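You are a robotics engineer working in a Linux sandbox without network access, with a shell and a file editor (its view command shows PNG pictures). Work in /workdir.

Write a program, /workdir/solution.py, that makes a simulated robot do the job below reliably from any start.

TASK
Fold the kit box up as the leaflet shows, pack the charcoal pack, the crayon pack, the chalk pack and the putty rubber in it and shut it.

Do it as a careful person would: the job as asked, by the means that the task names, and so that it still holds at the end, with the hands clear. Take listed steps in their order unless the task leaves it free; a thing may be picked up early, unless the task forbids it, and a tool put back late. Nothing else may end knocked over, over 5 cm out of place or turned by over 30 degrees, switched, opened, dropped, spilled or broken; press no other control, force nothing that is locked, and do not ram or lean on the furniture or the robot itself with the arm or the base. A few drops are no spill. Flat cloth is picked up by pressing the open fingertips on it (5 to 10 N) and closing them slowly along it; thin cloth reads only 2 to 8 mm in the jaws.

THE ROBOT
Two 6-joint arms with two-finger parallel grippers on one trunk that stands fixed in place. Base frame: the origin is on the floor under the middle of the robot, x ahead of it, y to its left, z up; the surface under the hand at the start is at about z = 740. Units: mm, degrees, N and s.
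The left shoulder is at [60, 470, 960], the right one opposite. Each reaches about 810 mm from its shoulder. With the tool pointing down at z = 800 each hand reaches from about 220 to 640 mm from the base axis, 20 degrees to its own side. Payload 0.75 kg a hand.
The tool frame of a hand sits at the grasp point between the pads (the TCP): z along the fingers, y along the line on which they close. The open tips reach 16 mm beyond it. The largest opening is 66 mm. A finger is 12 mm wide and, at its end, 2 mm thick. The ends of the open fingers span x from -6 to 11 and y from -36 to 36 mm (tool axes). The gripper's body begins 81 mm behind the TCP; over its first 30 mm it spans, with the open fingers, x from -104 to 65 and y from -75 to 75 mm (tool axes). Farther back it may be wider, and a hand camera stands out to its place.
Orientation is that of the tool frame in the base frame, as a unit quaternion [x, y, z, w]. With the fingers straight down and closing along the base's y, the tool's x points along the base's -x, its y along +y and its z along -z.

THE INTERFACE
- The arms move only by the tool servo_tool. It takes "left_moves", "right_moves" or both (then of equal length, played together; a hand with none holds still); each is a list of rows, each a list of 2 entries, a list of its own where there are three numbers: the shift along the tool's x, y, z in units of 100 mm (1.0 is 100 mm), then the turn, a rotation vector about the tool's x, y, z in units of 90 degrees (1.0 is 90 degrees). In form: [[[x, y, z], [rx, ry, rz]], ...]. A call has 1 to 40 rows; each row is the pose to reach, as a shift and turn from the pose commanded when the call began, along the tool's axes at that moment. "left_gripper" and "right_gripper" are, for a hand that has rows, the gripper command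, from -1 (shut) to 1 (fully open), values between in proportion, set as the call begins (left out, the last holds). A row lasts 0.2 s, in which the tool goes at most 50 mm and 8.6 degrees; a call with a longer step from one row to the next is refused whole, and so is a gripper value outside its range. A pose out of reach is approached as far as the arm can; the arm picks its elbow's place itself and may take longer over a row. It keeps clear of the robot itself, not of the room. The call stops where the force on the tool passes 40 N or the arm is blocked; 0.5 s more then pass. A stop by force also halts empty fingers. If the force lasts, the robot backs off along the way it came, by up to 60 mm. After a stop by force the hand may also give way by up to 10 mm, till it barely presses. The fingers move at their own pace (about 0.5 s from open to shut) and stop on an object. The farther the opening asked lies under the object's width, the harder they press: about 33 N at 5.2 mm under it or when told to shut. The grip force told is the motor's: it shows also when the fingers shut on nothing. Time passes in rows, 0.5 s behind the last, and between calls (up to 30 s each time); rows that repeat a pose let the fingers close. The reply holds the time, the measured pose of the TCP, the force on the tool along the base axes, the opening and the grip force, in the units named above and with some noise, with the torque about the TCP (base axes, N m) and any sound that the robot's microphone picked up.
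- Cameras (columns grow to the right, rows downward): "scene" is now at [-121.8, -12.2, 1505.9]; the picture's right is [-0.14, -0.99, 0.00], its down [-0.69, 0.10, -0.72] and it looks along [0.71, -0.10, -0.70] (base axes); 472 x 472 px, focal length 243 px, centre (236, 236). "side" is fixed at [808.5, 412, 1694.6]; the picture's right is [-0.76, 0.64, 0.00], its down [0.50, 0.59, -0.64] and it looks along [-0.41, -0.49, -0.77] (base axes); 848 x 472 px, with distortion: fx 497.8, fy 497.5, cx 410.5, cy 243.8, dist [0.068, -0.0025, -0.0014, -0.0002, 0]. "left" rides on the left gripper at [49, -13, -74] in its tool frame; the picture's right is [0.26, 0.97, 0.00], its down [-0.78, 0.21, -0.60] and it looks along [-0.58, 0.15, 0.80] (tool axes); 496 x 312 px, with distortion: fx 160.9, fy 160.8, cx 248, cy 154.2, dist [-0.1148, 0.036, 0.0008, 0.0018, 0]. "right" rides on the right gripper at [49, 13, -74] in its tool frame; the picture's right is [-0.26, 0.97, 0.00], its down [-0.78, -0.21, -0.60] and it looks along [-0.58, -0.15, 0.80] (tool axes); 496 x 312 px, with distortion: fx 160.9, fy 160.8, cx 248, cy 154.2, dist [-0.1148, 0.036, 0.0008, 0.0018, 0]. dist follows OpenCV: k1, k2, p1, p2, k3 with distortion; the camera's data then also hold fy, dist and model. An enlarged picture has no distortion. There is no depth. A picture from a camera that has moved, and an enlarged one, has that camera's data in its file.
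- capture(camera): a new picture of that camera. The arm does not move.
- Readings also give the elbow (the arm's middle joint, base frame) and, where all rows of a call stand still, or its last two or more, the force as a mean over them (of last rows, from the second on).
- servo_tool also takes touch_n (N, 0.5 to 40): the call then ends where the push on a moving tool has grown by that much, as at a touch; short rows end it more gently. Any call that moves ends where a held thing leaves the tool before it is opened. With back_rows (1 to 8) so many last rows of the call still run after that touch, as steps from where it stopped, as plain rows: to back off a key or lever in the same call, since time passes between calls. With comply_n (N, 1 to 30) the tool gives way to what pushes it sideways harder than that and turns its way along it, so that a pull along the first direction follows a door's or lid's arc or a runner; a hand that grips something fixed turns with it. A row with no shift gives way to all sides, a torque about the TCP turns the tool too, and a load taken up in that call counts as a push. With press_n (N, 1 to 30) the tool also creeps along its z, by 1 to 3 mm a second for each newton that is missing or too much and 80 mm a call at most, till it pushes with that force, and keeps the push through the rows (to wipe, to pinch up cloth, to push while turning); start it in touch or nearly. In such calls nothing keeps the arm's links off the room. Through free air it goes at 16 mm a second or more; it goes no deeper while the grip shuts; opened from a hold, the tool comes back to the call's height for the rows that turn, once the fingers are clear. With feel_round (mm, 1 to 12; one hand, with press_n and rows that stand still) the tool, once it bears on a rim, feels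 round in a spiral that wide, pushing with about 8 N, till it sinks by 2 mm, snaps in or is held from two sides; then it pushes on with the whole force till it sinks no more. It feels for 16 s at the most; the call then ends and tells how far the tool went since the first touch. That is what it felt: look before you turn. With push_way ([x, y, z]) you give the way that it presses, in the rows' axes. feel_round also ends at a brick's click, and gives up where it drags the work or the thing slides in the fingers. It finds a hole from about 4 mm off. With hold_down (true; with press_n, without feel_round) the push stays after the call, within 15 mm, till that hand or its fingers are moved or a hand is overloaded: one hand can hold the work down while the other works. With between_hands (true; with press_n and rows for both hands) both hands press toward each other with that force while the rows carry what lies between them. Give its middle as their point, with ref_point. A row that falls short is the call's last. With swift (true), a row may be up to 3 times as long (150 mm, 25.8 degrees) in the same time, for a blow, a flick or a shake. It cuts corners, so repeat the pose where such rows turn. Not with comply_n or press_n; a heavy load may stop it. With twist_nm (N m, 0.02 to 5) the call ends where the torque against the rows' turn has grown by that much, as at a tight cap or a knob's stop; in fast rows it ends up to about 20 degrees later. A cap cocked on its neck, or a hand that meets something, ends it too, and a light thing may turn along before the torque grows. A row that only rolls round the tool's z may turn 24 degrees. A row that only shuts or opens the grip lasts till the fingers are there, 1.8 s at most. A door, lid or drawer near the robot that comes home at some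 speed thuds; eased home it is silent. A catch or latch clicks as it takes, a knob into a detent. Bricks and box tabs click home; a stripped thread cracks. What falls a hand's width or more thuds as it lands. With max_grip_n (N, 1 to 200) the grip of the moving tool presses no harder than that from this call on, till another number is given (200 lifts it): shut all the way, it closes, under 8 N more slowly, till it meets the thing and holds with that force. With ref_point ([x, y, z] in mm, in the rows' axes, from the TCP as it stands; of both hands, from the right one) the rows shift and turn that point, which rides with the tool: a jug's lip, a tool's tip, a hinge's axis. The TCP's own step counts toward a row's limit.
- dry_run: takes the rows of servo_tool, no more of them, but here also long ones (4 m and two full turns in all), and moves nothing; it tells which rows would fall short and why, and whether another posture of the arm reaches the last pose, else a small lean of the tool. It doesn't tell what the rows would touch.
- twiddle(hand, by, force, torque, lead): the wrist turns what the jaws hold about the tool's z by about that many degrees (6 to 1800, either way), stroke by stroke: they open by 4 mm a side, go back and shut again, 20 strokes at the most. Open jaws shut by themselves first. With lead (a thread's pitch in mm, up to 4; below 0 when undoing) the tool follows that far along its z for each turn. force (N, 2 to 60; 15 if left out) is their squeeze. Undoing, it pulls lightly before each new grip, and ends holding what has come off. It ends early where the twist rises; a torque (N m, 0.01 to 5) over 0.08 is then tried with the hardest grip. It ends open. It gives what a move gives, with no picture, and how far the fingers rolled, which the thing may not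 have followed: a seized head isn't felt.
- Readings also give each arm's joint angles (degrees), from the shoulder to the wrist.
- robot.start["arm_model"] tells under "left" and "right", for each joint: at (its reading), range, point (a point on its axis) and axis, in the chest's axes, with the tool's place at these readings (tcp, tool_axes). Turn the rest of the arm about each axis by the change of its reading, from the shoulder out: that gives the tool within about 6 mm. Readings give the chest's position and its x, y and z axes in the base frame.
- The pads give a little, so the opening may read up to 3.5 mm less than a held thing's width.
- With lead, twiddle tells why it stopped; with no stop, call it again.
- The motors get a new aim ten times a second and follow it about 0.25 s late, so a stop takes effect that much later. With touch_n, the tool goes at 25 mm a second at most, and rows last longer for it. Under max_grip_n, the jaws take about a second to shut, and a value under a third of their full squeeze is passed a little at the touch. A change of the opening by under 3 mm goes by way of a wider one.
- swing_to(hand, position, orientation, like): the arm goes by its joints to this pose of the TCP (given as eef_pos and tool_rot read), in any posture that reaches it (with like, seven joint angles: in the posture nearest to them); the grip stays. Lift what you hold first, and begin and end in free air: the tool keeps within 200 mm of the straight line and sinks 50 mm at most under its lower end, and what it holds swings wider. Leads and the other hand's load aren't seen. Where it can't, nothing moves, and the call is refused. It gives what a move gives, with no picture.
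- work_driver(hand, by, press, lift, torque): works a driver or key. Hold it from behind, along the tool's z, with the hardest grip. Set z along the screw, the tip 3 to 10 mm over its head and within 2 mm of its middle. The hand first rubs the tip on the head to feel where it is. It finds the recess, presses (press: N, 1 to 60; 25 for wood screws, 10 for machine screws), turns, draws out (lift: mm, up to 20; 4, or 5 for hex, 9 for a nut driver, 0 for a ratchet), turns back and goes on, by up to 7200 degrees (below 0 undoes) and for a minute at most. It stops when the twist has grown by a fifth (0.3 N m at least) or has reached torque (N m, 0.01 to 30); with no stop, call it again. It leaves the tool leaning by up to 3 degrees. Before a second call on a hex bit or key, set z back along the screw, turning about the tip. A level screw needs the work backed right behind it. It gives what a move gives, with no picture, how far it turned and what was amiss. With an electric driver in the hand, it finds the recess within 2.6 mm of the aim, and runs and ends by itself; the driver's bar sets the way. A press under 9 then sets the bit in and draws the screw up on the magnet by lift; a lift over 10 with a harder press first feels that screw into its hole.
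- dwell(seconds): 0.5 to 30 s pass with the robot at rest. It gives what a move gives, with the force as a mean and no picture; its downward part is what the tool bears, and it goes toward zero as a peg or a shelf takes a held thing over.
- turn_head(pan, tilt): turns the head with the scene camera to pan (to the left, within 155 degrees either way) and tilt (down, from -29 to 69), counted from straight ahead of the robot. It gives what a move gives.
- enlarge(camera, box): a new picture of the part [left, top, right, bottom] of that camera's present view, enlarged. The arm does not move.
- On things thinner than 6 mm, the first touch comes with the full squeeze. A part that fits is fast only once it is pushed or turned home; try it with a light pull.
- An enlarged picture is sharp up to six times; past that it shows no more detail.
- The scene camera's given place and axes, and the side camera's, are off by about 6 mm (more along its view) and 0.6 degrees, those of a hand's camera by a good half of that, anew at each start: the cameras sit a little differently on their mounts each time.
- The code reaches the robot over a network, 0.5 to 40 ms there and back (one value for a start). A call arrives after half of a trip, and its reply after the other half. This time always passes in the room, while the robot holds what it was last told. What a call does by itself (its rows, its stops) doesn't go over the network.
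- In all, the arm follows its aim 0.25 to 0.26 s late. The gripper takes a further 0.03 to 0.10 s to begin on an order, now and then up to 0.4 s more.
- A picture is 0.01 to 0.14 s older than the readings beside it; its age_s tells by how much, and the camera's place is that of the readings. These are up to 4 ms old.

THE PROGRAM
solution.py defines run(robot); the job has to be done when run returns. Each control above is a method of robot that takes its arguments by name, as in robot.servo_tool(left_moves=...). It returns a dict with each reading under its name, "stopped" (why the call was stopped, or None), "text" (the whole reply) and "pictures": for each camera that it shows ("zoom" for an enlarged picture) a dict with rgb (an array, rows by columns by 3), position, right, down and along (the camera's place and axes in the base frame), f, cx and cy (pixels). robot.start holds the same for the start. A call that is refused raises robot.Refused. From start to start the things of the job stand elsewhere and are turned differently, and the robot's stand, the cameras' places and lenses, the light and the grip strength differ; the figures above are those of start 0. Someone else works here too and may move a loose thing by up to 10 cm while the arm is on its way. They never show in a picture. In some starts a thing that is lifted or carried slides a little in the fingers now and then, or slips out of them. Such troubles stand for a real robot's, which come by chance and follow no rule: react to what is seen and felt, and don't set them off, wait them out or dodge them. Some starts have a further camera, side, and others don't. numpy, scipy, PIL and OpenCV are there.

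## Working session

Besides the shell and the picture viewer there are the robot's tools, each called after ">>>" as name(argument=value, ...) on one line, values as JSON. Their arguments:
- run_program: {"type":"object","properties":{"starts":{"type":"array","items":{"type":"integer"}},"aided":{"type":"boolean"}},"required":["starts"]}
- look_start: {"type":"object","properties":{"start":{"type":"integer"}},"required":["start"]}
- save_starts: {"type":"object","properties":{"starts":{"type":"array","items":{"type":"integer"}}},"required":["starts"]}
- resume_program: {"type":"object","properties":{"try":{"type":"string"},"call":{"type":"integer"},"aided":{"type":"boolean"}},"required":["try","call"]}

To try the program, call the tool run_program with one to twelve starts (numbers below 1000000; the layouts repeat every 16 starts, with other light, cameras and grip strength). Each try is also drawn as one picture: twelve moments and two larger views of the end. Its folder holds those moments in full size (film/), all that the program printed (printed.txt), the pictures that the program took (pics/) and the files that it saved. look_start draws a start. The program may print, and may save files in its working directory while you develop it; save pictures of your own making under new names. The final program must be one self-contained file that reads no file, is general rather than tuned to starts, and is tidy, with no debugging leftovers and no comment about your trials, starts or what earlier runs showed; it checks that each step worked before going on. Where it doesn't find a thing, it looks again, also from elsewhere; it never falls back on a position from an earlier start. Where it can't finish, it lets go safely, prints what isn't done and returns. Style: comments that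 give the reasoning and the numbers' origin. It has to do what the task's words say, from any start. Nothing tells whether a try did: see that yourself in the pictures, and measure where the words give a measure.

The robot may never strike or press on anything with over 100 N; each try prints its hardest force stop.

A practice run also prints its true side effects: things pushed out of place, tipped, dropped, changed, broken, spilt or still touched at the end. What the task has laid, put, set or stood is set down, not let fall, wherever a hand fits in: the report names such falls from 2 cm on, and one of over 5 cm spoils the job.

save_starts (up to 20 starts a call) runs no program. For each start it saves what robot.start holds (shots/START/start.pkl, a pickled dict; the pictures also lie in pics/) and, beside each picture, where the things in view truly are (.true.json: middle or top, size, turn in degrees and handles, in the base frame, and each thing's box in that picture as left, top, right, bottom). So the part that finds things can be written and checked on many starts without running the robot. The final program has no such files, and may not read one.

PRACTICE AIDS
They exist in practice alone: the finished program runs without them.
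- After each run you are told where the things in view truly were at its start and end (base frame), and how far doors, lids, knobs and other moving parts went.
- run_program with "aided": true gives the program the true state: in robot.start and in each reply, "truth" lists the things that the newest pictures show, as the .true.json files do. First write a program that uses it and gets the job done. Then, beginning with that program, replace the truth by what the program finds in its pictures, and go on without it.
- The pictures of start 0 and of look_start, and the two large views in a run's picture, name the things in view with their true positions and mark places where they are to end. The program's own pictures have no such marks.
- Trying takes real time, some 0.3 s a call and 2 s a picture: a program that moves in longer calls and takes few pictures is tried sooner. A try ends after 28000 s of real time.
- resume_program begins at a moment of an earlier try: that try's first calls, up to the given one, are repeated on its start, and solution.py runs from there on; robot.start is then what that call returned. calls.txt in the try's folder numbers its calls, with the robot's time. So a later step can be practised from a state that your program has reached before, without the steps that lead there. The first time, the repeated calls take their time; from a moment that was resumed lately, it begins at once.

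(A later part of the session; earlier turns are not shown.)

>>> run_program(starts=[477,478,479,480,481,482,483,484,485,486,487,488])

```text
start 477: the program ran to its end; ended at 1781 s after 841 calls; force stops 0; side effects: none; picture: runs/081_start477/film.png
truly, at the start (base frame, mm): kit box middle [373.0, -8.0, 741.0], turned -167.0 degrees; charcoal pack middle [252.0, 289.0, 749.0], turned 139.0 degrees; kit box inside top [374.0, -10.0, 743.0], turned -167.0 degrees; crayon pack middle [540.0, 289.0, 748.0], turned -119.0 degrees; chalk pack middle [427.0, -540.0, 750.0], turned 140.0 degrees; putty rubber middle [222.0, -330.0, 749.0], turned -21.0 degrees; kit box front wall middle [344.0, 117.0, 741.0], turned to -0.0 degrees (shut 90.0, open 0.0); kit box wall top middle [337.0, 146.0, 741.0], turned to -0.0 degrees (shut 90.0, open 0.0); kit box inner wall middle [330.0, 175.0, 741.0], turned to 0.0 degrees (shut 90.0, open 0.0); kit box left front ear middle [464.0, 144.0, 741.0], turned to -0.0 degrees (shut 90.0, open 0.0); kit box back wall middle [403.0, -133.0, 741.0], turned to -0.0 degrees (shut 90.0, open 0.0); kit box lid middle [431.0, -252.0, 741.0], turned to 0.0 degrees (shut 90.0, open 0.0); kit box right back ear middle [283.0, -160.0, 741.0], turned to 0.0 degrees (shut 90.0, open 0.0); kit box right lid wing middle [322.0, -282.0, 741.0], turned to 0.0 degrees (shut 90.0, open 0.0); kit box left side middle [493.0, 20.0, 741.0], turned to 0.0 degrees (shut 90.0, open 0.0); kit box right front ear middle [224.0, 88.0, 741.0], turned to -0.0 degrees (shut 90.0, open 0.0)
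truly, at the end (base frame, mm): kit box middle [411.0, 40.0, 741.0], turned -178.0 degrees; charcoal pack middle [406.0, 88.0, 752.0], turned -179.0 degrees; kit box inside top [411.0, 38.0, 743.0], turned -178.0 degrees; crayon pack middle [395.0, 31.0, 751.0], turned -178.0 degrees; chalk pack middle [441.0, -29.0, 753.0], turned -178.0 degrees; putty rubber middle [370.0, -30.0, 752.0], turned -88.0 degrees
truly, parts that move: kit box front wall turns from 90 (shut) to 0 (open) degrees: -0 at the start, -1.5 to 90.5 on the way, 89.5 at the end; kit box wall top turns from 90 (shut) to 0 (open) degrees: -0 at the start, -1.5 to 97.4 on the way, 90.5 at the end; kit box inner wall turns from 90 (shut) to 0 (open) degrees: 0 at the start, 0 to 111.5 on the way, 88.7 at the end; kit box left front ear turns from 90 (shut) to 0 (open) degrees: -0 at the start, -65.6 to 147.2 on the way, 89.6 at the end; kit box back wall turns from 90 (shut) to 0 (open) degrees: -0 at the start, -1.1 to 90.5 on the way, 87.7 at the end; kit box lid turns from 90 (shut) to 0 (open) degrees: 0 at the start, -3.3 to 93.1 on the way, 93.1 at the end; kit box right back ear turns from 90 (shut) to 0 (open) degrees: 0 at the start, -73.6 to 147.8 on the way, 89.5 at the end; kit box right lid wing turns from 90 (shut) to 0 (open) degrees: 0 at the start, 0 to 166.3 on the way, 98.2 at the end
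The box is packed and shut.

start 478: the program ran to its end; ended at 1750 s after 824 calls; force stops 0; side effects: none; picture: runs/081_start478/film.png
truly, at the start (base frame, mm): kit box middle [289.0, 89.0, 741.0], turned -172.0 degrees; charcoal pack middle [420.0, 333.0, 749.0], turned 113.0 degrees; kit box inside top [290.0, 87.0, 743.0], turned -172.0 degrees; crayon pack middle [588.0, 266.0, 748.0], turned 69.0 degrees; chalk pack middle [471.0, -418.0, 750.0], turned -138.0 degrees; putty rubber middle [308.0, -384.0, 749.0], turned 37.0 degrees; kit box lid middle [325.0, -160.0, 741.0], turned to 0.0 degrees (shut 90.0, open 0.0); kit box left front ear middle [393.0, 232.0, 741.0], turned to -0.0 degrees (shut 90.0, open 0.0); kit box left side middle [411.0, 106.0, 741.0], turned to 0.0 degrees (shut 90.0, open 0.0); kit box back wall middle [307.0, -38.0, 741.0], turned to -0.0 degrees (shut 90.0, open 0.0); kit box front wall middle [271.0, 216.0, 741.0], turned to -0.0 degrees (shut 90.0, open 0.0); kit box left lid wing middle [437.0, -148.0, 741.0], turned to 0.0 degrees (shut 90.0, open 0.0); kit box right lid wing middle [213.0, -179.0, 741.0], turned to 0.0 degrees (shut 90.0, open 0.0); kit box wall top middle [267.0, 245.0, 741.0], turned to -0.0 degrees (shut 90.0, open 0.0); kit box inner wall middle [263.0, 275.0, 741.0], turned to 0.0 degrees (shut 90.0, open 0.0); kit box lid flap middle [341.0, -277.0, 741.0], turned to 0.0 degrees (shut 90.0, open 0.0)
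truly, at the end (base frame, mm): kit box middle [409.0, 33.0, 741.0], turned 178.0 degrees; charcoal pack middle [411.0, 81.0, 752.0], turned 177.0 degrees; kit box inside top [409.0, 32.0, 743.0], turned 178.0 degrees; crayon pack middle [395.0, 24.0, 751.0], turned -3.0 degrees; chalk pack middle [432.0, -42.0, 753.0], turned -3.0 degrees
truly, parts that move: kit box lid turns from 90 (shut) to 0 (open) degrees: 0 at the start, -3.4 to 93.5 on the way, 93.5 at the end; kit box left front ear turns from 90 (shut) to 0 (open) degrees: -0 at the start, -66.4 to 148.2 on the way, 89.6 at the end; kit box left side turns from 90 (shut) to 0 (open) degrees: 0 at the start, 0 to 158.1 on the way, 89.8 at the end; kit box back wall turns from 90 (shut) to 0 (open) degrees: -0 at the start, -0.3 to 90.5 on the way, 88 at the end; kit box front wall turns from 90 (shut) to 0 (open) degrees: -0 at the start, -0.9 to 90.5 on the way, 89.5 at the end; kit box left lid wing turns from 90 (shut) to 0 (open) degrees: 0 at the start, 0 to 172 on the way, 101.6 at the end; kit box right lid wing turns from 90 (shut) to 0 (open) degrees: 0 at the start, 0 to 172 on the way, 99.5 at the end; kit box wall top turns from 90 (shut) to 0 (open) degrees: -0 at the start, -1.3 to 97.8 on the way, 90 at the end
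move the chalk pack: the pack is not in the right hand
The box is packed and shut.

start 479: the program ran to its end; ended at 1950 s after 888 calls; force stops 1, the hardest at 40 N; side effects: none; picture: runs/081_start479/film.png
truly, at the start (base frame, mm): kit box middle [326.0, 1.0, 741.0], turned -157.0 degrees; charcoal pack middle [565.0, 436.0, 749.0], turned 178.0 degrees; kit box inside top [327.0, 0.0, 743.0], turned -157.0 degrees; crayon pack middle [408.0, 352.0, 748.0], turned -4.0 degrees; chalk pack middle [343.0, -496.0, 750.0], turned -168.0 degrees; putty rubber middle [572.0, -407.0, 749.0], turned 71.0 degrees; kit box front wall middle [276.0, 119.0, 741.0], turned to -0.0 degrees (shut 90.0, open 0.0); kit box left front ear middle [390.0, 167.0, 741.0], turned to -0.0 degrees (shut 90.0, open 0.0); kit box wall top middle [265.0, 147.0, 741.0], turned to -0.0 degrees (shut 90.0, open 0.0); kit box inner wall middle [253.0, 174.0, 741.0], turned to 0.0 degrees (shut 90.0, open 0.0); kit box left side middle [440.0, 49.0, 741.0], turned to 0.0 degrees (shut 90.0, open 0.0); kit box right front ear middle [163.0, 70.0, 741.0], turned to -0.0 degrees (shut 90.0, open 0.0); kit box right back ear middle [263.0, -164.0, 741.0], turned to 0.0 degrees (shut 90.0, open 0.0); kit box right side middle [213.0, -47.0, 741.0], turned to 0.0 degrees (shut 90.0, open 0.0); kit box back wall middle [377.0, -117.0, 741.0], turned to -0.0 degrees (shut 90.0, open 0.0); kit box right lid wing middle [322.0, -278.0, 741.0], turned to 0.0 degrees (shut 90.0, open 0.0)
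truly, at the end (base frame, mm): kit box middle [414.0, 34.0, 741.0], turned 179.0 degrees; charcoal pack middle [416.0, 82.0, 752.0], turned 178.0 degrees; kit box inside top [414.0, 32.0, 743.0], turned 179.0 degrees; crayon pack middle [403.0, 24.0, 751.0], turned 0.0 degrees; chalk pack middle [438.0, -39.0, 753.0], turned -1.0 degrees; putty rubber middle [369.0, -36.0, 752.0], turned 89.0 degrees
truly, parts that move: kit box front wall turns from 90 (shut) to 0 (open) degrees: -0 at the start, -0.2 to 90.5 on the way, 89.5 at the end; kit box left front ear turns from 90 (shut) to 0 (open) degrees: -0 at the start, -74.1 to 150.3 on the way, 89.6 at the end; kit box wall top turns from 90 (shut) to 0 (open) degrees: -0 at the start, -0.4 to 98 on the way, 90.4 at the end; kit box inner wall turns from 90 (shut) to 0 (open) degrees: 0 at the start, 0 to 111.4 on the way, 88.9 at the end; kit box left side turns from 90 (shut) to 0 (open) degrees: 0 at the start, 0 to 161.2 on the way, 89.9 at the end; kit box right front ear turns from 90 (shut) to 0 (open) degrees: -0 at the start, -71.2 to 150.4 on the way, 89.6 at the end; kit box right back ear turns from 90 (shut) to 0 (open) degrees: 0 at the start, -71.2 to 147.4 on the way, 89.5 at the end; kit box right side turns from 90 (shut) to 0 (open) degrees: 0 at the start, 0 to 158.8 on the way, 90.1 at the end
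crack flap: stopped in row 15 (right hand): the force on the tool passed its limit at 40 N (the readings are from after the stop); the commanded pose is now the measured one
pack the charcoal pack: the pack is not in the left hand
The box is packed and shut.

start 480: the program ran to its end; ended at 1533 s after 718 calls; force stops 0; side effects: none; picture: runs/081_start480/film.png
truly, at the start (base frame, mm): kit box middle [452.0, -152.0, 741.0], turned -159.0 degrees; charcoal pack middle [364.0, 345.0, 749.0], turned 132.0 degrees; kit box inside top [452.0, -153.0, 743.0], turned -159.0 degrees; crayon pack middle [479.0, 149.0, 748.0], turned 43.0 degrees; chalk pack middle [350.0, -506.0, 750.0], turned 50.0 degrees; putty rubber middle [405.0, -616.0, 749.0], turned -128.0 degrees; kit box inner wall middle [386.0, 24.0, 741.0], turned to 0.0 degrees (shut 90.0, open 0.0); kit box wall top middle [396.0, -4.0, 741.0], turned to -0.0 degrees (shut 90.0, open 0.0); kit box front wall middle [407.0, -32.0, 741.0], turned to -0.0 degrees (shut 90.0, open 0.0); kit box right back ear middle [381.0, -314.0, 741.0], turned to 0.0 degrees (shut 90.0, open 0.0); kit box right front ear middle [292.0, -76.0, 741.0], turned to -0.0 degrees (shut 90.0, open 0.0); kit box right lid wing middle [435.0, -430.0, 741.0], turned to 0.0 degrees (shut 90.0, open 0.0); kit box left front ear middle [522.0, 11.0, 741.0], turned to -0.0 degrees (shut 90.0, open 0.0); kit box back wall middle [497.0, -272.0, 741.0], turned to -0.0 degrees (shut 90.0, open 0.0); kit box right side middle [336.0, -195.0, 741.0], turned to 0.0 degrees (shut 90.0, open 0.0); kit box lid middle [540.0, -387.0, 741.0], turned to 0.0 degrees (shut 90.0, open 0.0)
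truly, at the end (base frame, mm): kit box middle [402.0, 33.0, 741.0], turned 180.0 degrees; charcoal pack middle [400.0, 81.0, 752.0], turned 180.0 degrees; kit box inside top [402.0, 31.0, 743.0], turned 180.0 degrees; crayon pack middle [386.0, 25.0, 751.0], turned 1.0 degrees; chalk pack middle [430.0, -38.0, 753.0], turned -180.0 degrees; putty rubber middle [357.0, -38.0, 752.0], turned -90.0 degrees
truly, parts that move: kit box inner wall turns from 90 (shut) to 0 (open) degrees: 0 at the start, 0 to 111 on the way, 88.9 at the end; kit box wall top turns from 90 (shut) to 0 (open) degrees: -0 at the start, -0.6 to 97.8 on the way, 90.3 at the end; kit box front wall turns from 90 (shut) to 0 (open) degrees: -0 at the start, -0.2 to 90.8 on the way, 89.5 at the end; kit box right back ear turns from 90 (shut) to 0 (open) degrees: 0 at the start, -31.9 to 149.4 on the way, 89.5 at the end; kit box right front ear turns from 90 (shut) to 0 (open) degrees: -0 at the start, -32 to 150.4 on the way, 89.6 at the end; kit box right lid wing turns from 90 (shut) to 0 (open) degrees: 0 at the start, 0 to 153.7 on the way, 90.6 at the end; kit box left front ear turns from 90 (shut) to 0 (open) degrees: -0 at the start, -69 to 150.4 on the way, 89.6 at the end; kit box back wall turns from 90 (shut) to 0 (open) degrees: -0 at the start, -0.2 to 90.5 on the way, 88.1 at the end
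The box is packed and shut.

start 481: the program ran to its end; ended at 1839 s after 856 calls; force stops 1, the hardest at 40 N; side effects: none; picture: runs/081_start481/film.png
truly, at the start (base frame, mm): kit box middle [429.0, 60.0, 741.0], turned 165.0 degrees; charcoal pack middle [541.0, 477.0, 749.0], turned 56.0 degrees; kit box inside top [428.0, 58.0, 743.0], turned 165.0 degrees; crayon pack middle [349.0, 317.0, 748.0], turned 73.0 degrees; chalk pack middle [408.0, -410.0, 750.0], turned -133.0 degrees; putty rubber middle [597.0, -128.0, 749.0], turned -60.0 degrees; kit box lid middle [363.0, -183.0, 741.0], turned to 0.0 degrees (shut 90.0, open 0.0); kit box back wall middle [395.0, -64.0, 741.0], turned to -0.0 degrees (shut 90.0, open 0.0); kit box inner wall middle [477.0, 241.0, 741.0], turned to -0.0 degrees (shut 90.0, open 0.0); kit box wall top middle [470.0, 213.0, 741.0], turned to -0.0 degrees (shut 90.0, open 0.0); kit box left lid wing middle [471.0, -215.0, 741.0], turned to 0.0 degrees (shut 90.0, open 0.0); kit box left back ear middle [514.0, -95.0, 741.0], turned to 0.0 degrees (shut 90.0, open 0.0); kit box front wall middle [462.0, 184.0, 741.0], turned to -0.0 degrees (shut 90.0, open 0.0); kit box right lid wing middle [253.0, -157.0, 741.0], turned to 0.0 degrees (shut 90.0, open 0.0); kit box right back ear middle [277.0, -31.0, 741.0], turned to 0.0 degrees (shut 90.0, open 0.0); kit box right front ear middle [343.0, 215.0, 741.0], turned to -0.0 degrees (shut 90.0, open 0.0)
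truly, at the end (base frame, mm): kit box middle [414.0, 35.0, 741.0], turned -179.0 degrees; kit box inside top [414.0, 33.0, 743.0], turned -179.0 degrees; crayon pack middle [399.0, 26.0, 751.0], turned 2.0 degrees; chalk pack middle [445.0, -35.0, 753.0], turned -178.0 degrees; putty rubber middle [371.0, -38.0, 752.0], turned -88.0 degrees
truly, parts that move: kit box lid turns from 90 (shut) to 0 (open) degrees: 0 at the start, -3.4 to 93.2 on the way, 93.2 at the end; kit box back wall turns from 90 (shut) to 0 (open) degrees: -0 at the start, -0.8 to 90.5 on the way, 87.7 at the end; kit box inner wall turns from 90 (shut) to 0 (open) degrees: -0 at the start, -0.1 to 110.8 on the way, 88.8 at the end; kit box wall top turns from 90 (shut) to 0 (open) degrees: -0 at the start, -0 to 98 on the way, 90.4 at the end; kit box left lid wing turns from 90 (shut) to 0 (open) degrees: 0 at the start, 0 to 166.7 on the way, 98.2 at the end; kit box left back ear turns from 90 (shut) to 0 (open) degrees: 0 at the start, -72.6 to 147.4 on the way, 89.5 at the end; kit box front wall turns from 90 (shut) to 0 (open) degrees: -0 at the start, -0.2 to 90.5 on the way, 89.5 at the end; kit box right lid wing turns from 90 (shut) to 0 (open) degrees: 0 at the start, 0 to 172 on the way, 102.6 at the end
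crack side+: stopped in row 1 (left hand): the force on the tool passed its limit at 40 N (the readings are from after the stop); the commanded pose is now the measured one
The box is packed and shut.

start 482: the program ran to its end; ended at 1702 s after 783 calls; force stops 1, the hardest at 40 N; side effects: none; picture: runs/081_start482/film.png
truly, at the start (base frame, mm): kit box middle [378.0, 162.0, 741.0], turned 173.0 degrees; charcoal pack middle [260.0, 472.0, 749.0], turned -53.0 degrees; kit box inside top [377.0, 161.0, 743.0], turned 173.0 degrees; crayon pack middle [495.0, 479.0, 748.0], turned 158.0 degrees; chalk pack middle [435.0, -280.0, 750.0], turned 89.0 degrees; putty rubber middle [557.0, -20.0, 749.0], turned 165.0 degrees; kit box back wall middle [361.0, 35.0, 741.0], turned to -0.0 degrees (shut 90.0, open 0.0); kit box lid middle [345.0, -87.0, 741.0], turned to 0.0 degrees (shut 90.0, open 0.0); kit box right lid wing middle [232.0, -76.0, 741.0], turned to 0.0 degrees (shut 90.0, open 0.0); kit box right back ear middle [239.0, 52.0, 741.0], turned to 0.0 degrees (shut 90.0, open 0.0); kit box left lid wing middle [456.0, -105.0, 741.0], turned to 0.0 degrees (shut 90.0, open 0.0); kit box left back ear middle [483.0, 20.0, 741.0], turned to 0.0 degrees (shut 90.0, open 0.0); kit box lid flap middle [329.0, -204.0, 741.0], turned to 0.0 degrees (shut 90.0, open 0.0); kit box inner wall middle [402.0, 348.0, 741.0], turned to 0.0 degrees (shut 90.0, open 0.0); kit box wall top middle [398.0, 319.0, 741.0], turned to -0.0 degrees (shut 90.0, open 0.0); kit box front wall middle [394.0, 290.0, 741.0], turned to -0.0 degrees (shut 90.0, open 0.0)
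truly, at the end (base frame, mm): kit box middle [411.0, 37.0, 741.0], turned 178.0 degrees; charcoal pack middle [411.0, 87.0, 752.0], turned 178.0 degrees; kit box inside top [410.0, 35.0, 743.0], turned 178.0 degrees; crayon pack middle [398.0, 29.0, 751.0], turned 178.0 degrees; chalk pack middle [438.0, -38.0, 753.0], turned 0.0 degrees; putty rubber middle [364.0, -36.0, 752.0], turned -93.0 degrees
truly, parts that move: kit box back wall turns from 90 (shut) to 0 (open) degrees: -0 at the start, -0.2 to 90.5 on the way, 87.8 at the end; kit box lid turns from 90 (shut) to 0 (open) degrees: 0 at the start, -3.5 to 93.8 on the way, 93.8 at the end; kit box right lid wing turns from 90 (shut) to 0 (open) degrees: 0 at the start, 0 to 158.8 on the way, 92.8 at the end; kit box right back ear turns from 90 (shut) to 0 (open) degrees: 0 at the start, -62.1 to 149.7 on the way, 89.5 at the end; kit box left lid wing turns from 90 (shut) to 0 (open) degrees: 0 at the start, 0 to 172 on the way, 102 at the end; kit box left back ear turns from 90 (shut) to 0 (open) degrees: 0 at the start, -74.4 to 147.4 on the way, 89.5 at the end; kit box lid flap turns from 90 (shut) to 0 (open) degrees: 0 at the start, 0 to 135.1 on the way, 86 at the end; kit box inner wall turns from 90 (shut) to 0 (open) degrees: 0 at the start, -0.1 to 111.5 on the way, 88.8 at the end
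crack side+: stopped in row 14 (left hand): the force on the tool passed its limit at 40 N (the readings are from after the stop); the commanded pose is now the measured one
The box is packed and shut.

start 483: the program ran to its end; ended at 1732 s after 813 calls; force stops 2, the hardest at 40 N; side effects: none; picture: runs/081_start483/film.png
truly, at the start (base frame, mm): kit box middle [463.0, 29.0, 741.0], turned 12.0 degrees; charcoal pack middle [487.0, 541.0, 749.0], turned -103.0 degrees; kit box inside top [463.0, 31.0, 743.0], turned 12.0 degrees; crayon pack middle [621.0, 513.0, 748.0], turned 96.0 degrees; chalk pack middle [477.0, -360.0, 750.0], turned 108.0 degrees; putty rubber middle [284.0, -278.0, 749.0], turned 82.0 degrees; kit box left side middle [343.0, 3.0, 741.0], turned to 0.0 degrees (shut 90.0, open 0.0); kit box left front ear middle [369.0, -121.0, 741.0], turned to -0.0 degrees (shut 90.0, open 0.0); kit box left back ear middle [316.0, 128.0, 741.0], turned to 0.0 degrees (shut 90.0, open 0.0); kit box front wall middle [490.0, -96.0, 741.0], turned to -0.0 degrees (shut 90.0, open 0.0); kit box wall top middle [496.0, -126.0, 741.0], turned to -0.0 degrees (shut 90.0, open 0.0); kit box lid middle [411.0, 275.0, 741.0], turned to 0.0 degrees (shut 90.0, open 0.0); kit box inner wall middle [502.0, -154.0, 741.0], turned to 0.0 degrees (shut 90.0, open 0.0); kit box left lid wing middle [300.0, 255.0, 741.0], turned to 0.0 degrees (shut 90.0, open 0.0); kit box back wall middle [436.0, 155.0, 741.0], turned to -0.0 degrees (shut 90.0, open 0.0); kit box right lid wing middle [521.0, 302.0, 741.0], turned to 0.0 degrees (shut 90.0, open 0.0)
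truly, at the end (base frame, mm): kit box middle [414.0, -41.0, 741.0], turned -2.0 degrees; charcoal pack middle [411.0, 33.0, 752.0], turned 178.0 degrees; kit box inside top [414.0, -39.0, 743.0], turned -2.0 degrees; crayon pack middle [399.0, -25.0, 751.0], turned -3.0 degrees; chalk pack middle [440.0, -83.0, 753.0], turned 0.0 degrees; putty rubber middle [367.0, -82.0, 752.0], turned 87.0 degrees
truly, parts that move: kit box left side turns from 90 (shut) to 0 (open) degrees: 0 at the start, 0 to 160.8 on the way, 90 at the end; kit box left front ear turns from 90 (shut) to 0 (open) degrees: -0 at the start, -77.7 to 148.9 on the way, 89.6 at the end; kit box left back ear turns from 90 (shut) to 0 (open) degrees: 0 at the start, -77.7 to 150.6 on the way, 89.6 at the end; kit box front wall turns from 90 (shut) to 0 (open) degrees: -0 at the start, -0.2 to 90.5 on the way, 89.5 at the end; kit box wall top turns from 90 (shut) to 0 (open) degrees: -0 at the start, -1.5 to 97.8 on the way, 91.6 at the end; kit box lid turns from 90 (shut) to 0 (open) degrees: 0 at the start, -3.4 to 92.3 on the way, 92.3 at the end; kit box inner wall turns from 90 (shut) to 0 (open) degrees: 0 at the start, 0 to 110.9 on the way, 87.6 at the end; kit box left lid wing turns from 90 (shut) to 0 (open) degrees: 0 at the start, 0 to 172 on the way, 102.6 at the end
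crack side-: stopped in row 17 (right hand): the force on the tool passed its limit at 40 N (the readings are from after the stop); the commanded pose is now the measured one
fold back ear-: stopped in row 13 (right hand): the force on the tool passed its limit at 40 N (the readings are from after the stop); the commanded pose is now the measured one
The box is packed and shut.

start 484: the program ran to its end; ended at 1728 s after 796 calls; force stops 0; side effects: none; picture: runs/081_start484/film.png
truly, at the start (base frame, mm): kit box middle [412.0, 35.0, 741.0], turned -165.0 degrees; charcoal pack middle [512.0, 430.0, 749.0], turned -65.0 degrees; kit box inside top [413.0, 33.0, 743.0], turned -165.0 degrees; crayon pack middle [650.0, 365.0, 748.0], turned 138.0 degrees; chalk pack middle [631.0, -557.0, 750.0], turned 45.0 degrees; putty rubber middle [500.0, -499.0, 749.0], turned 42.0 degrees; kit box front wall middle [378.0, 158.0, 741.0], turned to -0.0 degrees (shut 90.0, open 0.0); kit box wall top middle [370.0, 187.0, 741.0], turned to -0.0 degrees (shut 90.0, open 0.0); kit box inner wall middle [362.0, 215.0, 741.0], turned to 0.0 degrees (shut 90.0, open 0.0); kit box left front ear middle [497.0, 190.0, 741.0], turned to -0.0 degrees (shut 90.0, open 0.0); kit box right front ear middle [260.0, 125.0, 741.0], turned to -0.0 degrees (shut 90.0, open 0.0); kit box left side middle [531.0, 68.0, 741.0], turned to 0.0 degrees (shut 90.0, open 0.0); kit box right lid wing middle [371.0, -241.0, 741.0], turned to 0.0 degrees (shut 90.0, open 0.0); kit box right side middle [294.0, 2.0, 741.0], turned to 0.0 degrees (shut 90.0, open 0.0); kit box right back ear middle [328.0, -121.0, 741.0], turned to 0.0 degrees (shut 90.0, open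 0.0); kit box lid middle [479.0, -207.0, 741.0], turned to 0.0 degrees (shut 90.0, open 0.0)
truly, at the end (base frame, mm): kit box middle [413.0, 34.0, 741.0], turned -180.0 degrees; charcoal pack middle [411.0, 82.0, 752.0], turned 179.0 degrees; kit box inside top [413.0, 32.0, 743.0], turned -180.0 degrees; crayon pack middle [402.0, 26.0, 751.0], turned -180.0 degrees; chalk pack middle [445.0, -38.0, 753.0], turned 0.0 degrees; putty rubber middle [368.0, -36.0, 752.0], turned 94.0 degrees
truly, parts that move: kit box front wall turns from 90 (shut) to 0 (open) degrees: -0 at the start, -0.2 to 90.8 on the way, 89.5 at the end; kit box wall top turns from 90 (shut) to 0 (open) degrees: -0 at the start, -1.1 to 97.6 on the way, 91.4 at the end; kit box inner wall turns from 90 (shut) to 0 (open) degrees: 0 at the start, -0.1 to 111.5 on the way, 87.8 at the end; kit box left front ear turns from 90 (shut) to 0 (open) degrees: -0 at the start, -62.2 to 150.5 on the way, 89.6 at the end; kit box right front ear turns from 90 (shut) to 0 (open) degrees: -0 at the start, -54.6 to 150.1 on the way, 89.6 at the end; kit box left side turns from 90 (shut) to 0 (open) degrees: 0 at the start, 0 to 157.3 on the way, 89.9 at the end; kit box right lid wing turns from 90 (shut) to 0 (open) degrees: 0 at the start, 0 to 161.2 on the way, 95.1 at the end; kit box right side turns from 90 (shut) to 0 (open) degrees: 0 at the start, 0 to 153.6 on the way, 90.1 at the end
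The box is packed and shut.

start 485: the program ran to its end; ended at 1562 s after 729 calls; force stops 2, the hardest at 40 N; side effects: none; picture: runs/081_start485/film.png
truly, at the start (base frame, mm): kit box middle [416.0, 188.0, 741.0], turned 151.0 degrees; charcoal pack middle [418.0, 579.0, 749.0], turned 127.0 degrees; kit box inside top [415.0, 187.0, 743.0], turned 151.0 degrees; crayon pack middle [333.0, 430.0, 748.0], turned -155.0 degrees; chalk pack middle [442.0, -405.0, 750.0], turned -169.0 degrees; putty rubber middle [396.0, -217.0, 749.0], turned -33.0 degrees; kit box lid middle [293.0, -31.0, 741.0], turned to 0.0 degrees (shut 90.0, open 0.0); kit box right lid wing middle [193.0, 21.0, 741.0], turned to 0.0 degrees (shut 90.0, open 0.0); kit box back wall middle [353.0, 76.0, 741.0], turned to -0.0 degrees (shut 90.0, open 0.0); kit box left lid wing middle [390.0, -89.0, 741.0], turned to 0.0 degrees (shut 90.0, open 0.0); kit box lid flap middle [235.0, -135.0, 741.0], turned to 0.0 degrees (shut 90.0, open 0.0); kit box right front ear middle [370.0, 359.0, 741.0], turned to -0.0 degrees (shut 90.0, open 0.0); kit box right back ear middle [246.0, 137.0, 741.0], turned to 0.0 degrees (shut 90.0, open 0.0); kit box left back ear middle [461.0, 17.0, 741.0], turned to 0.0 degrees (shut 90.0, open 0.0); kit box right side middle [308.0, 248.0, 741.0], turned to 0.0 degrees (shut 90.0, open 0.0); kit box front wall middle [478.0, 300.0, 741.0], turned to -0.0 degrees (shut 90.0, open 0.0)
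truly, at the end (base frame, mm): kit box middle [415.0, 36.0, 741.0], turned -180.0 degrees; charcoal pack middle [416.0, 82.0, 752.0], turned 0.0 degrees; kit box inside top [415.0, 34.0, 743.0], turned -180.0 degrees; crayon pack middle [403.0, 24.0, 751.0], turned 179.0 degrees; chalk pack middle [445.0, -37.0, 753.0], turned -179.0 degrees; putty rubber middle [372.0, -36.0, 752.0], turned -90.0 degrees
truly, parts that move: kit box lid turns from 90 (shut) to 0 (open) degrees: 0 at the start, -3.2 to 94.1 on the way, 93.6 at the end; kit box right lid wing turns from 90 (shut) to 0 (open) degrees: 0 at the start, 0 to 164 on the way, 97 at the end; kit box back wall turns from 90 (shut) to 0 (open) degrees: -0 at the start, -0.4 to 90.5 on the way, 87.7 at the end; kit box left lid wing turns from 90 (shut) to 0 (open) degrees: 0 at the start, 0 to 172 on the way, 100.4 at the end; kit box lid flap turns from 90 (shut) to 0 (open) degrees: 0 at the start, 0 to 137.2 on the way, 86.2 at the end; kit box right front ear turns from 90 (shut) to 0 (open) degrees: -0 at the start, -33.6 to 150.4 on the way, 89.6 at the end; kit box right back ear turns from 90 (shut) to 0 (open) degrees: 0 at the start, -33.5 to 151.6 on the way, 89.5 at the end; kit box left back ear turns from 90 (shut) to 0 (open) degrees: 0 at the start, -64.6 to 145.2 on the way, 89.5 at the end
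crack side-: stopped in row 24 (left hand): the force on the tool passed its limit at 40 N (the readings are from after the stop); the commanded pose is now the measured one
crack flap: stopped in row 2 (right hand): the force on the tool passed its limit at 40 N (the readings are from after the stop); the commanded pose is now the measured one
The box is packed and shut.

start 486: the program ran to its end; ended at 1846 s after 851 calls; force stops 0; side effects: none; picture: runs/081_start486/film.png
truly, at the start (base frame, mm): kit box middle [377.0, 61.0, 741.0], turned 176.0 degrees; charcoal pack middle [265.0, 505.0, 749.0], turned 141.0 degrees; kit box inside top [377.0, 59.0, 743.0], turned 176.0 degrees; crayon pack middle [601.0, 361.0, 748.0], turned -72.0 degrees; chalk pack middle [523.0, -375.0, 750.0], turned -121.0 degrees; putty rubber middle [437.0, -392.0, 749.0], turned -117.0 degrees; kit box front wall middle [385.0, 189.0, 741.0], turned to -0.0 degrees (shut 90.0, open 0.0); kit box right front ear middle [262.0, 195.0, 741.0], turned to -0.0 degrees (shut 90.0, open 0.0); kit box wall top middle [387.0, 218.0, 741.0], turned to -0.0 degrees (shut 90.0, open 0.0); kit box right side middle [254.0, 68.0, 741.0], turned to 0.0 degrees (shut 90.0, open 0.0); kit box inner wall middle [389.0, 248.0, 741.0], turned to 0.0 degrees (shut 90.0, open 0.0); kit box left front ear middle [508.0, 180.0, 741.0], turned to -0.0 degrees (shut 90.0, open 0.0); kit box left side middle [500.0, 53.0, 741.0], turned to 0.0 degrees (shut 90.0, open 0.0); kit box back wall middle [369.0, -67.0, 741.0], turned to -0.0 degrees (shut 90.0, open 0.0); kit box right back ear middle [247.0, -59.0, 741.0], turned to 0.0 degrees (shut 90.0, open 0.0); kit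 box right lid wing middle [249.0, -187.0, 741.0], turned to 0.0 degrees (shut 90.0, open 0.0)
truly, at the end (base frame, mm): kit box middle [413.0, 39.0, 741.0], turned -180.0 degrees; charcoal pack middle [411.0, 87.0, 752.0], turned -178.0 degrees; kit box inside top [413.0, 37.0, 743.0], turned -180.0 degrees; crayon pack middle [402.0, 31.0, 751.0], turned 1.0 degrees; chalk pack middle [442.0, -31.0, 753.0], turned 1.0 degrees; putty rubber middle [368.0, -31.0, 752.0], turned -89.0 degrees
truly, parts that move: kit box front wall turns from 90 (shut) to 0 (open) degrees: -0 at the start, -0.8 to 90.9 on the way, 89.5 at the end; kit box right front ear turns from 90 (shut) to 0 (open) degrees: -0 at the start, -45.8 to 151.2 on the way, 89.6 at the end; kit box wall top turns from 90 (shut) to 0 (open) degrees: -0 at the start, -0.3 to 97.3 on the way, 89.6 at the end; kit box right side turns from 90 (shut) to 0 (open) degrees: 0 at the start, 0 to 151.1 on the way, 89.9 at the end; kit box inner wall turns from 90 (shut) to 0 (open) degrees: 0 at the start, 0 to 111.2 on the way, 89.6 at the end; kit box left front ear turns from 90 (shut) to 0 (open) degrees: -0 at the start, -74.8 to 147.1 on the way, 89.6 at the end; kit box left side turns from 90 (shut) to 0 (open) degrees: 0 at the start, 0 to 159.8 on the way, 89.9 at the end; kit box back wall turns from 90 (shut) to 0 (open) degrees: -0 at the start, -0.4 to 90.5 on the way, 87.7 at the end
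pack the crayon pack: the left hand has met something
The box is packed and shut.

start 487: the program ran to its end; ended at 1748 s after 809 calls; force stops 0; side effects: none; picture: runs/081_start487/film.png
truly, at the start (base frame, mm): kit box middle [398.0, 74.0, 741.0], turned 174.0 degrees; charcoal pack middle [249.0, 456.0, 749.0], turned -74.0 degrees; kit box inside top [398.0, 72.0, 743.0], turned 174.0 degrees; crayon pack middle [678.0, 278.0, 748.0], turned -144.0 degrees; chalk pack middle [302.0, -467.0, 750.0], turned 17.0 degrees; putty rubber middle [252.0, -346.0, 749.0], turned -3.0 degrees; kit box front wall middle [411.0, 202.0, 741.0], turned to -0.0 degrees (shut 90.0, open 0.0); kit box wall top middle [414.0, 231.0, 741.0], turned to -0.0 degrees (shut 90.0, open 0.0); kit box right front ear middle [289.0, 213.0, 741.0], turned to -0.0 degrees (shut 90.0, open 0.0); kit box inner wall middle [417.0, 261.0, 741.0], turned to 0.0 degrees (shut 90.0, open 0.0); kit box right back ear middle [263.0, -40.0, 741.0], turned to 0.0 degrees (shut 90.0, open 0.0); kit box right side middle [276.0, 87.0, 741.0], turned to 0.0 degrees (shut 90.0, open 0.0); kit box right lid wing middle [260.0, -168.0, 741.0], turned to 0.0 degrees (shut 90.0, open 0.0); kit box back wall middle [385.0, -54.0, 741.0], turned to -0.0 degrees (shut 90.0, open 0.0); kit box left front ear middle [534.0, 188.0, 741.0], turned to -0.0 degrees (shut 90.0, open 0.0); kit box lid middle [372.0, -176.0, 741.0], turned to 0.0 degrees (shut 90.0, open 0.0)
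truly, at the end (base frame, mm): kit box middle [403.0, 42.0, 741.0], turned -178.0 degrees; charcoal pack middle [403.0, 98.0, 752.0], turned 179.0 degrees; kit box inside top [403.0, 40.0, 743.0], turned -178.0 degrees; crayon pack middle [386.0, 35.0, 751.0], turned -178.0 degrees; chalk pack middle [433.0, -27.0, 753.0], turned -178.0 degrees; putty rubber middle [361.0, -28.0, 752.0], turned 92.0 degrees
truly, parts that move: kit box front wall turns from 90 (shut) to 0 (open) degrees: -0 at the start, -0.9 to 90.7 on the way, 89.5 at the end; kit box wall top turns from 90 (shut) to 0 (open) degrees: -0 at the start, -0 to 98.4 on the way, 91 at the end; kit box right front ear turns from 90 (shut) to 0 (open) degrees: -0 at the start, -69.6 to 150 on the way, 89.6 at the end; kit box inner wall turns from 90 (shut) to 0 (open) degrees: 0 at the start, 0 to 111.6 on the way, 88.2 at the end; kit box right back ear turns from 90 (shut) to 0 (open) degrees: 0 at the start, -69.6 to 148 on the way, 89.5 at the end; kit box right side turns from 90 (shut) to 0 (open) degrees: 0 at the start, 0 to 158.2 on the way, 89.8 at the end; kit box right lid wing turns from 90 (shut) to 0 (open) degrees: 0 at the start, 0 to 164.9 on the way, 97.2 at the end; kit box back wall turns from 90 (shut) to 0 (open) degrees: -0 at the start, -0.8 to 90.5 on the way, 87.8 at the end
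The box is packed and shut.

start 488: the program ran to its end; ended at 1864 s after 846 calls; force stops 0; side effects: none; picture: runs/081_start488/film.png
truly, at the start (base frame, mm): kit box middle [393.0, 0.0, 741.0], turned -160.0 degrees; charcoal pack middle [400.0, 347.0, 749.0], turned 90.0 degrees; kit box inside top [394.0, -2.0, 743.0], turned -160.0 degrees; crayon pack middle [542.0, 307.0, 748.0], turned 141.0 degrees; chalk pack middle [425.0, -513.0, 750.0], turned 53.0 degrees; putty rubber middle [280.0, -447.0, 749.0], turned 94.0 degrees; kit box right back ear middle [323.0, -163.0, 741.0], turned to 0.0 degrees (shut 90.0, open 0.0); kit box right lid wing middle [377.0, -279.0, 741.0], turned to 0.0 degrees (shut 90.0, open 0.0); kit box back wall middle [438.0, -120.0, 741.0], turned to -0.0 degrees (shut 90.0, open 0.0); kit box lid middle [481.0, -236.0, 741.0], turned to 0.0 degrees (shut 90.0, open 0.0); kit box front wall middle [348.0, 120.0, 741.0], turned to -0.0 degrees (shut 90.0, open 0.0); kit box wall top middle [338.0, 148.0, 741.0], turned to -0.0 degrees (shut 90.0, open 0.0); kit box inner wall middle [328.0, 175.0, 741.0], turned to 0.0 degrees (shut 90.0, open 0.0); kit box right front ear middle [233.0, 76.0, 741.0], turned to -0.0 degrees (shut 90.0, open 0.0); kit box right side middle [278.0, -43.0, 741.0], turned to 0.0 degrees (shut 90.0, open 0.0); kit box left front ear middle [464.0, 162.0, 741.0], turned to -0.0 degrees (shut 90.0, open 0.0)
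truly, at the end (base frame, mm): kit box middle [414.0, 40.0, 741.0], turned -178.0 degrees; charcoal pack middle [416.0, 92.0, 752.0], turned 1.0 degrees; kit box inside top [414.0, 38.0, 743.0], turned -178.0 degrees; crayon pack middle [397.0, 32.0, 751.0], turned 2.0 degrees; chalk pack middle [446.0, -29.0, 753.0], turned -178.0 degrees; putty rubber middle [372.0, -34.0, 752.0], turned -89.0 degrees
truly, parts that move: kit box right back ear turns from 90 (shut) to 0 (open) degrees: 0 at the start, -60.4 to 147.6 on the way, 89.5 at the end; kit box right lid wing turns from 90 (shut) to 0 (open) degrees: 0 at the start, 0 to 160.2 on the way, 94.9 at the end; kit box back wall turns from 90 (shut) to 0 (open) degrees: -0 at the start, -0.8 to 90.5 on the way, 87.8 at the end; kit box lid turns from 90 (shut) to 0 (open) degrees: 0 at the start, -3.4 to 94.1 on the way, 94.1 at the end; kit box front wall turns from 90 (shut) to 0 (open) degrees: -0 at the start, -0.2 to 90.5 on the way, 89.5 at the end; kit box wall top turns from 90 (shut) to 0 (open) degrees: -0 at the start, -0 to 98.2 on the way, 91.1 at the end; kit box inner wall turns from 90 (shut) to 0 (open) degrees: 0 at the start, -0.1 to 111.3 on the way, 88.1 at the end; kit box right front ear turns from 90 (shut) to 0 (open) degrees: -0 at the start, -60.5 to 147.2 on the way, 89.6 at the end
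The box is packed and shut.
```

```bash
cd /workdir; cp solution.py old/solution_081.py; ls runs/081_start478 runs/081_start478/film; tail -5 runs/081_start478/calls.txt | cut -c1-200; ls runs/081_start478/pics | wc -l; cat tools/mont.py
```

```text
runs/081_start478:
calls.txt
film
film.png
pics
printed.txt
solution.py

runs/081_start478/film:
00_0s.png
01_71s.png
02_210s.png
03_362s.png
04_550s.png
05_671s.png
06_885s.png
07_1123s.png
08_1292s.png
09_1425s.png
10_1620s.png
11_1750s.png
820 1731.5 s capture
821 1740.5 s servo_tool
822 1740.5 s capture
823 1746.0 s servo_tool
824 1749.5 s servo_tool
476
import sys
from PIL import Image, ImageDraw
def mont(files,out,cols=3,w=560):
    ims=[Image.open(f).convert('RGB') for f in files]
    ims=[im.resize((w,int(im.height*w/im.width)),Image.LANCZOS) for im in ims]
    h=max(im.height for im in ims); rows=(len(ims)+cols-1)//cols
    W=Image.new('RGB',(w*cols,h*rows))
    for i,im in enumerate(ims):
        ImageDraw.Draw(im).text((3,3),files[i].split('/')[-1][:-4],fill=(255,255,0)); W.paste(im,((i%cols)*w,(i//cols)*h))
    W.save(out)
if __name__=='__main__':
    mont(sys.argv[3:],'/workdir/pics/m.png',int(sys.argv[1]),int(sys.argv[2]))
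```

View /workdir/runs/081_start478/film.png

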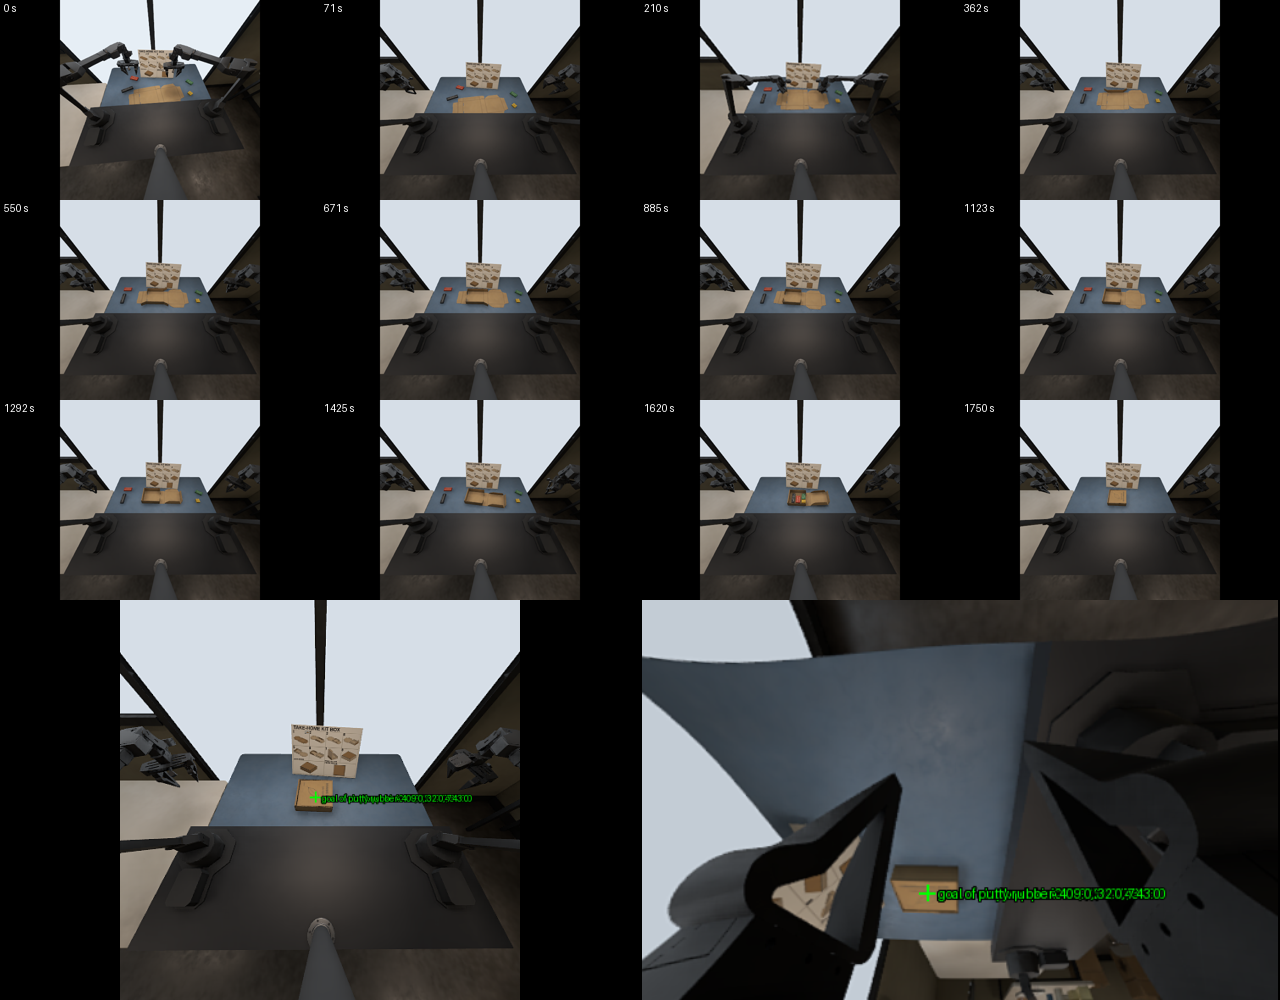

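```bash
cd /workdir; cat > tools/ends.py <<'E'
import sys,glob,os
from PIL import Image, ImageDraw
runs=sorted(glob.glob(f'/workdir/runs/{sys.argv[1]}_start*')); w=300
W=Image.new('RGB',(w*6,w*((len(runs)+2)//3)))
for i,r in enumerate(runs):
    z=sorted(glob.glob(r+'/pics/*_zoom.png'),key=lambda p:int(os.path.basename(p).split('_')[0]))
    for j,f in enumerate((z[-7],z[-1])):
        im=Image.open(f).convert('RGB')
        im=im.resize((w,w),Image.LANCZOS); ImageDraw.Draw(im).text((3,3),r[-3:]+' '+os.path.basename(f),fill=(255,0,0)); W.paste(im,((i%3*2+j)*w,i//3*w))
W.save('/workdir/pics/m.png')
E
python tools/ends.py 081
```

```text
(no output)
```

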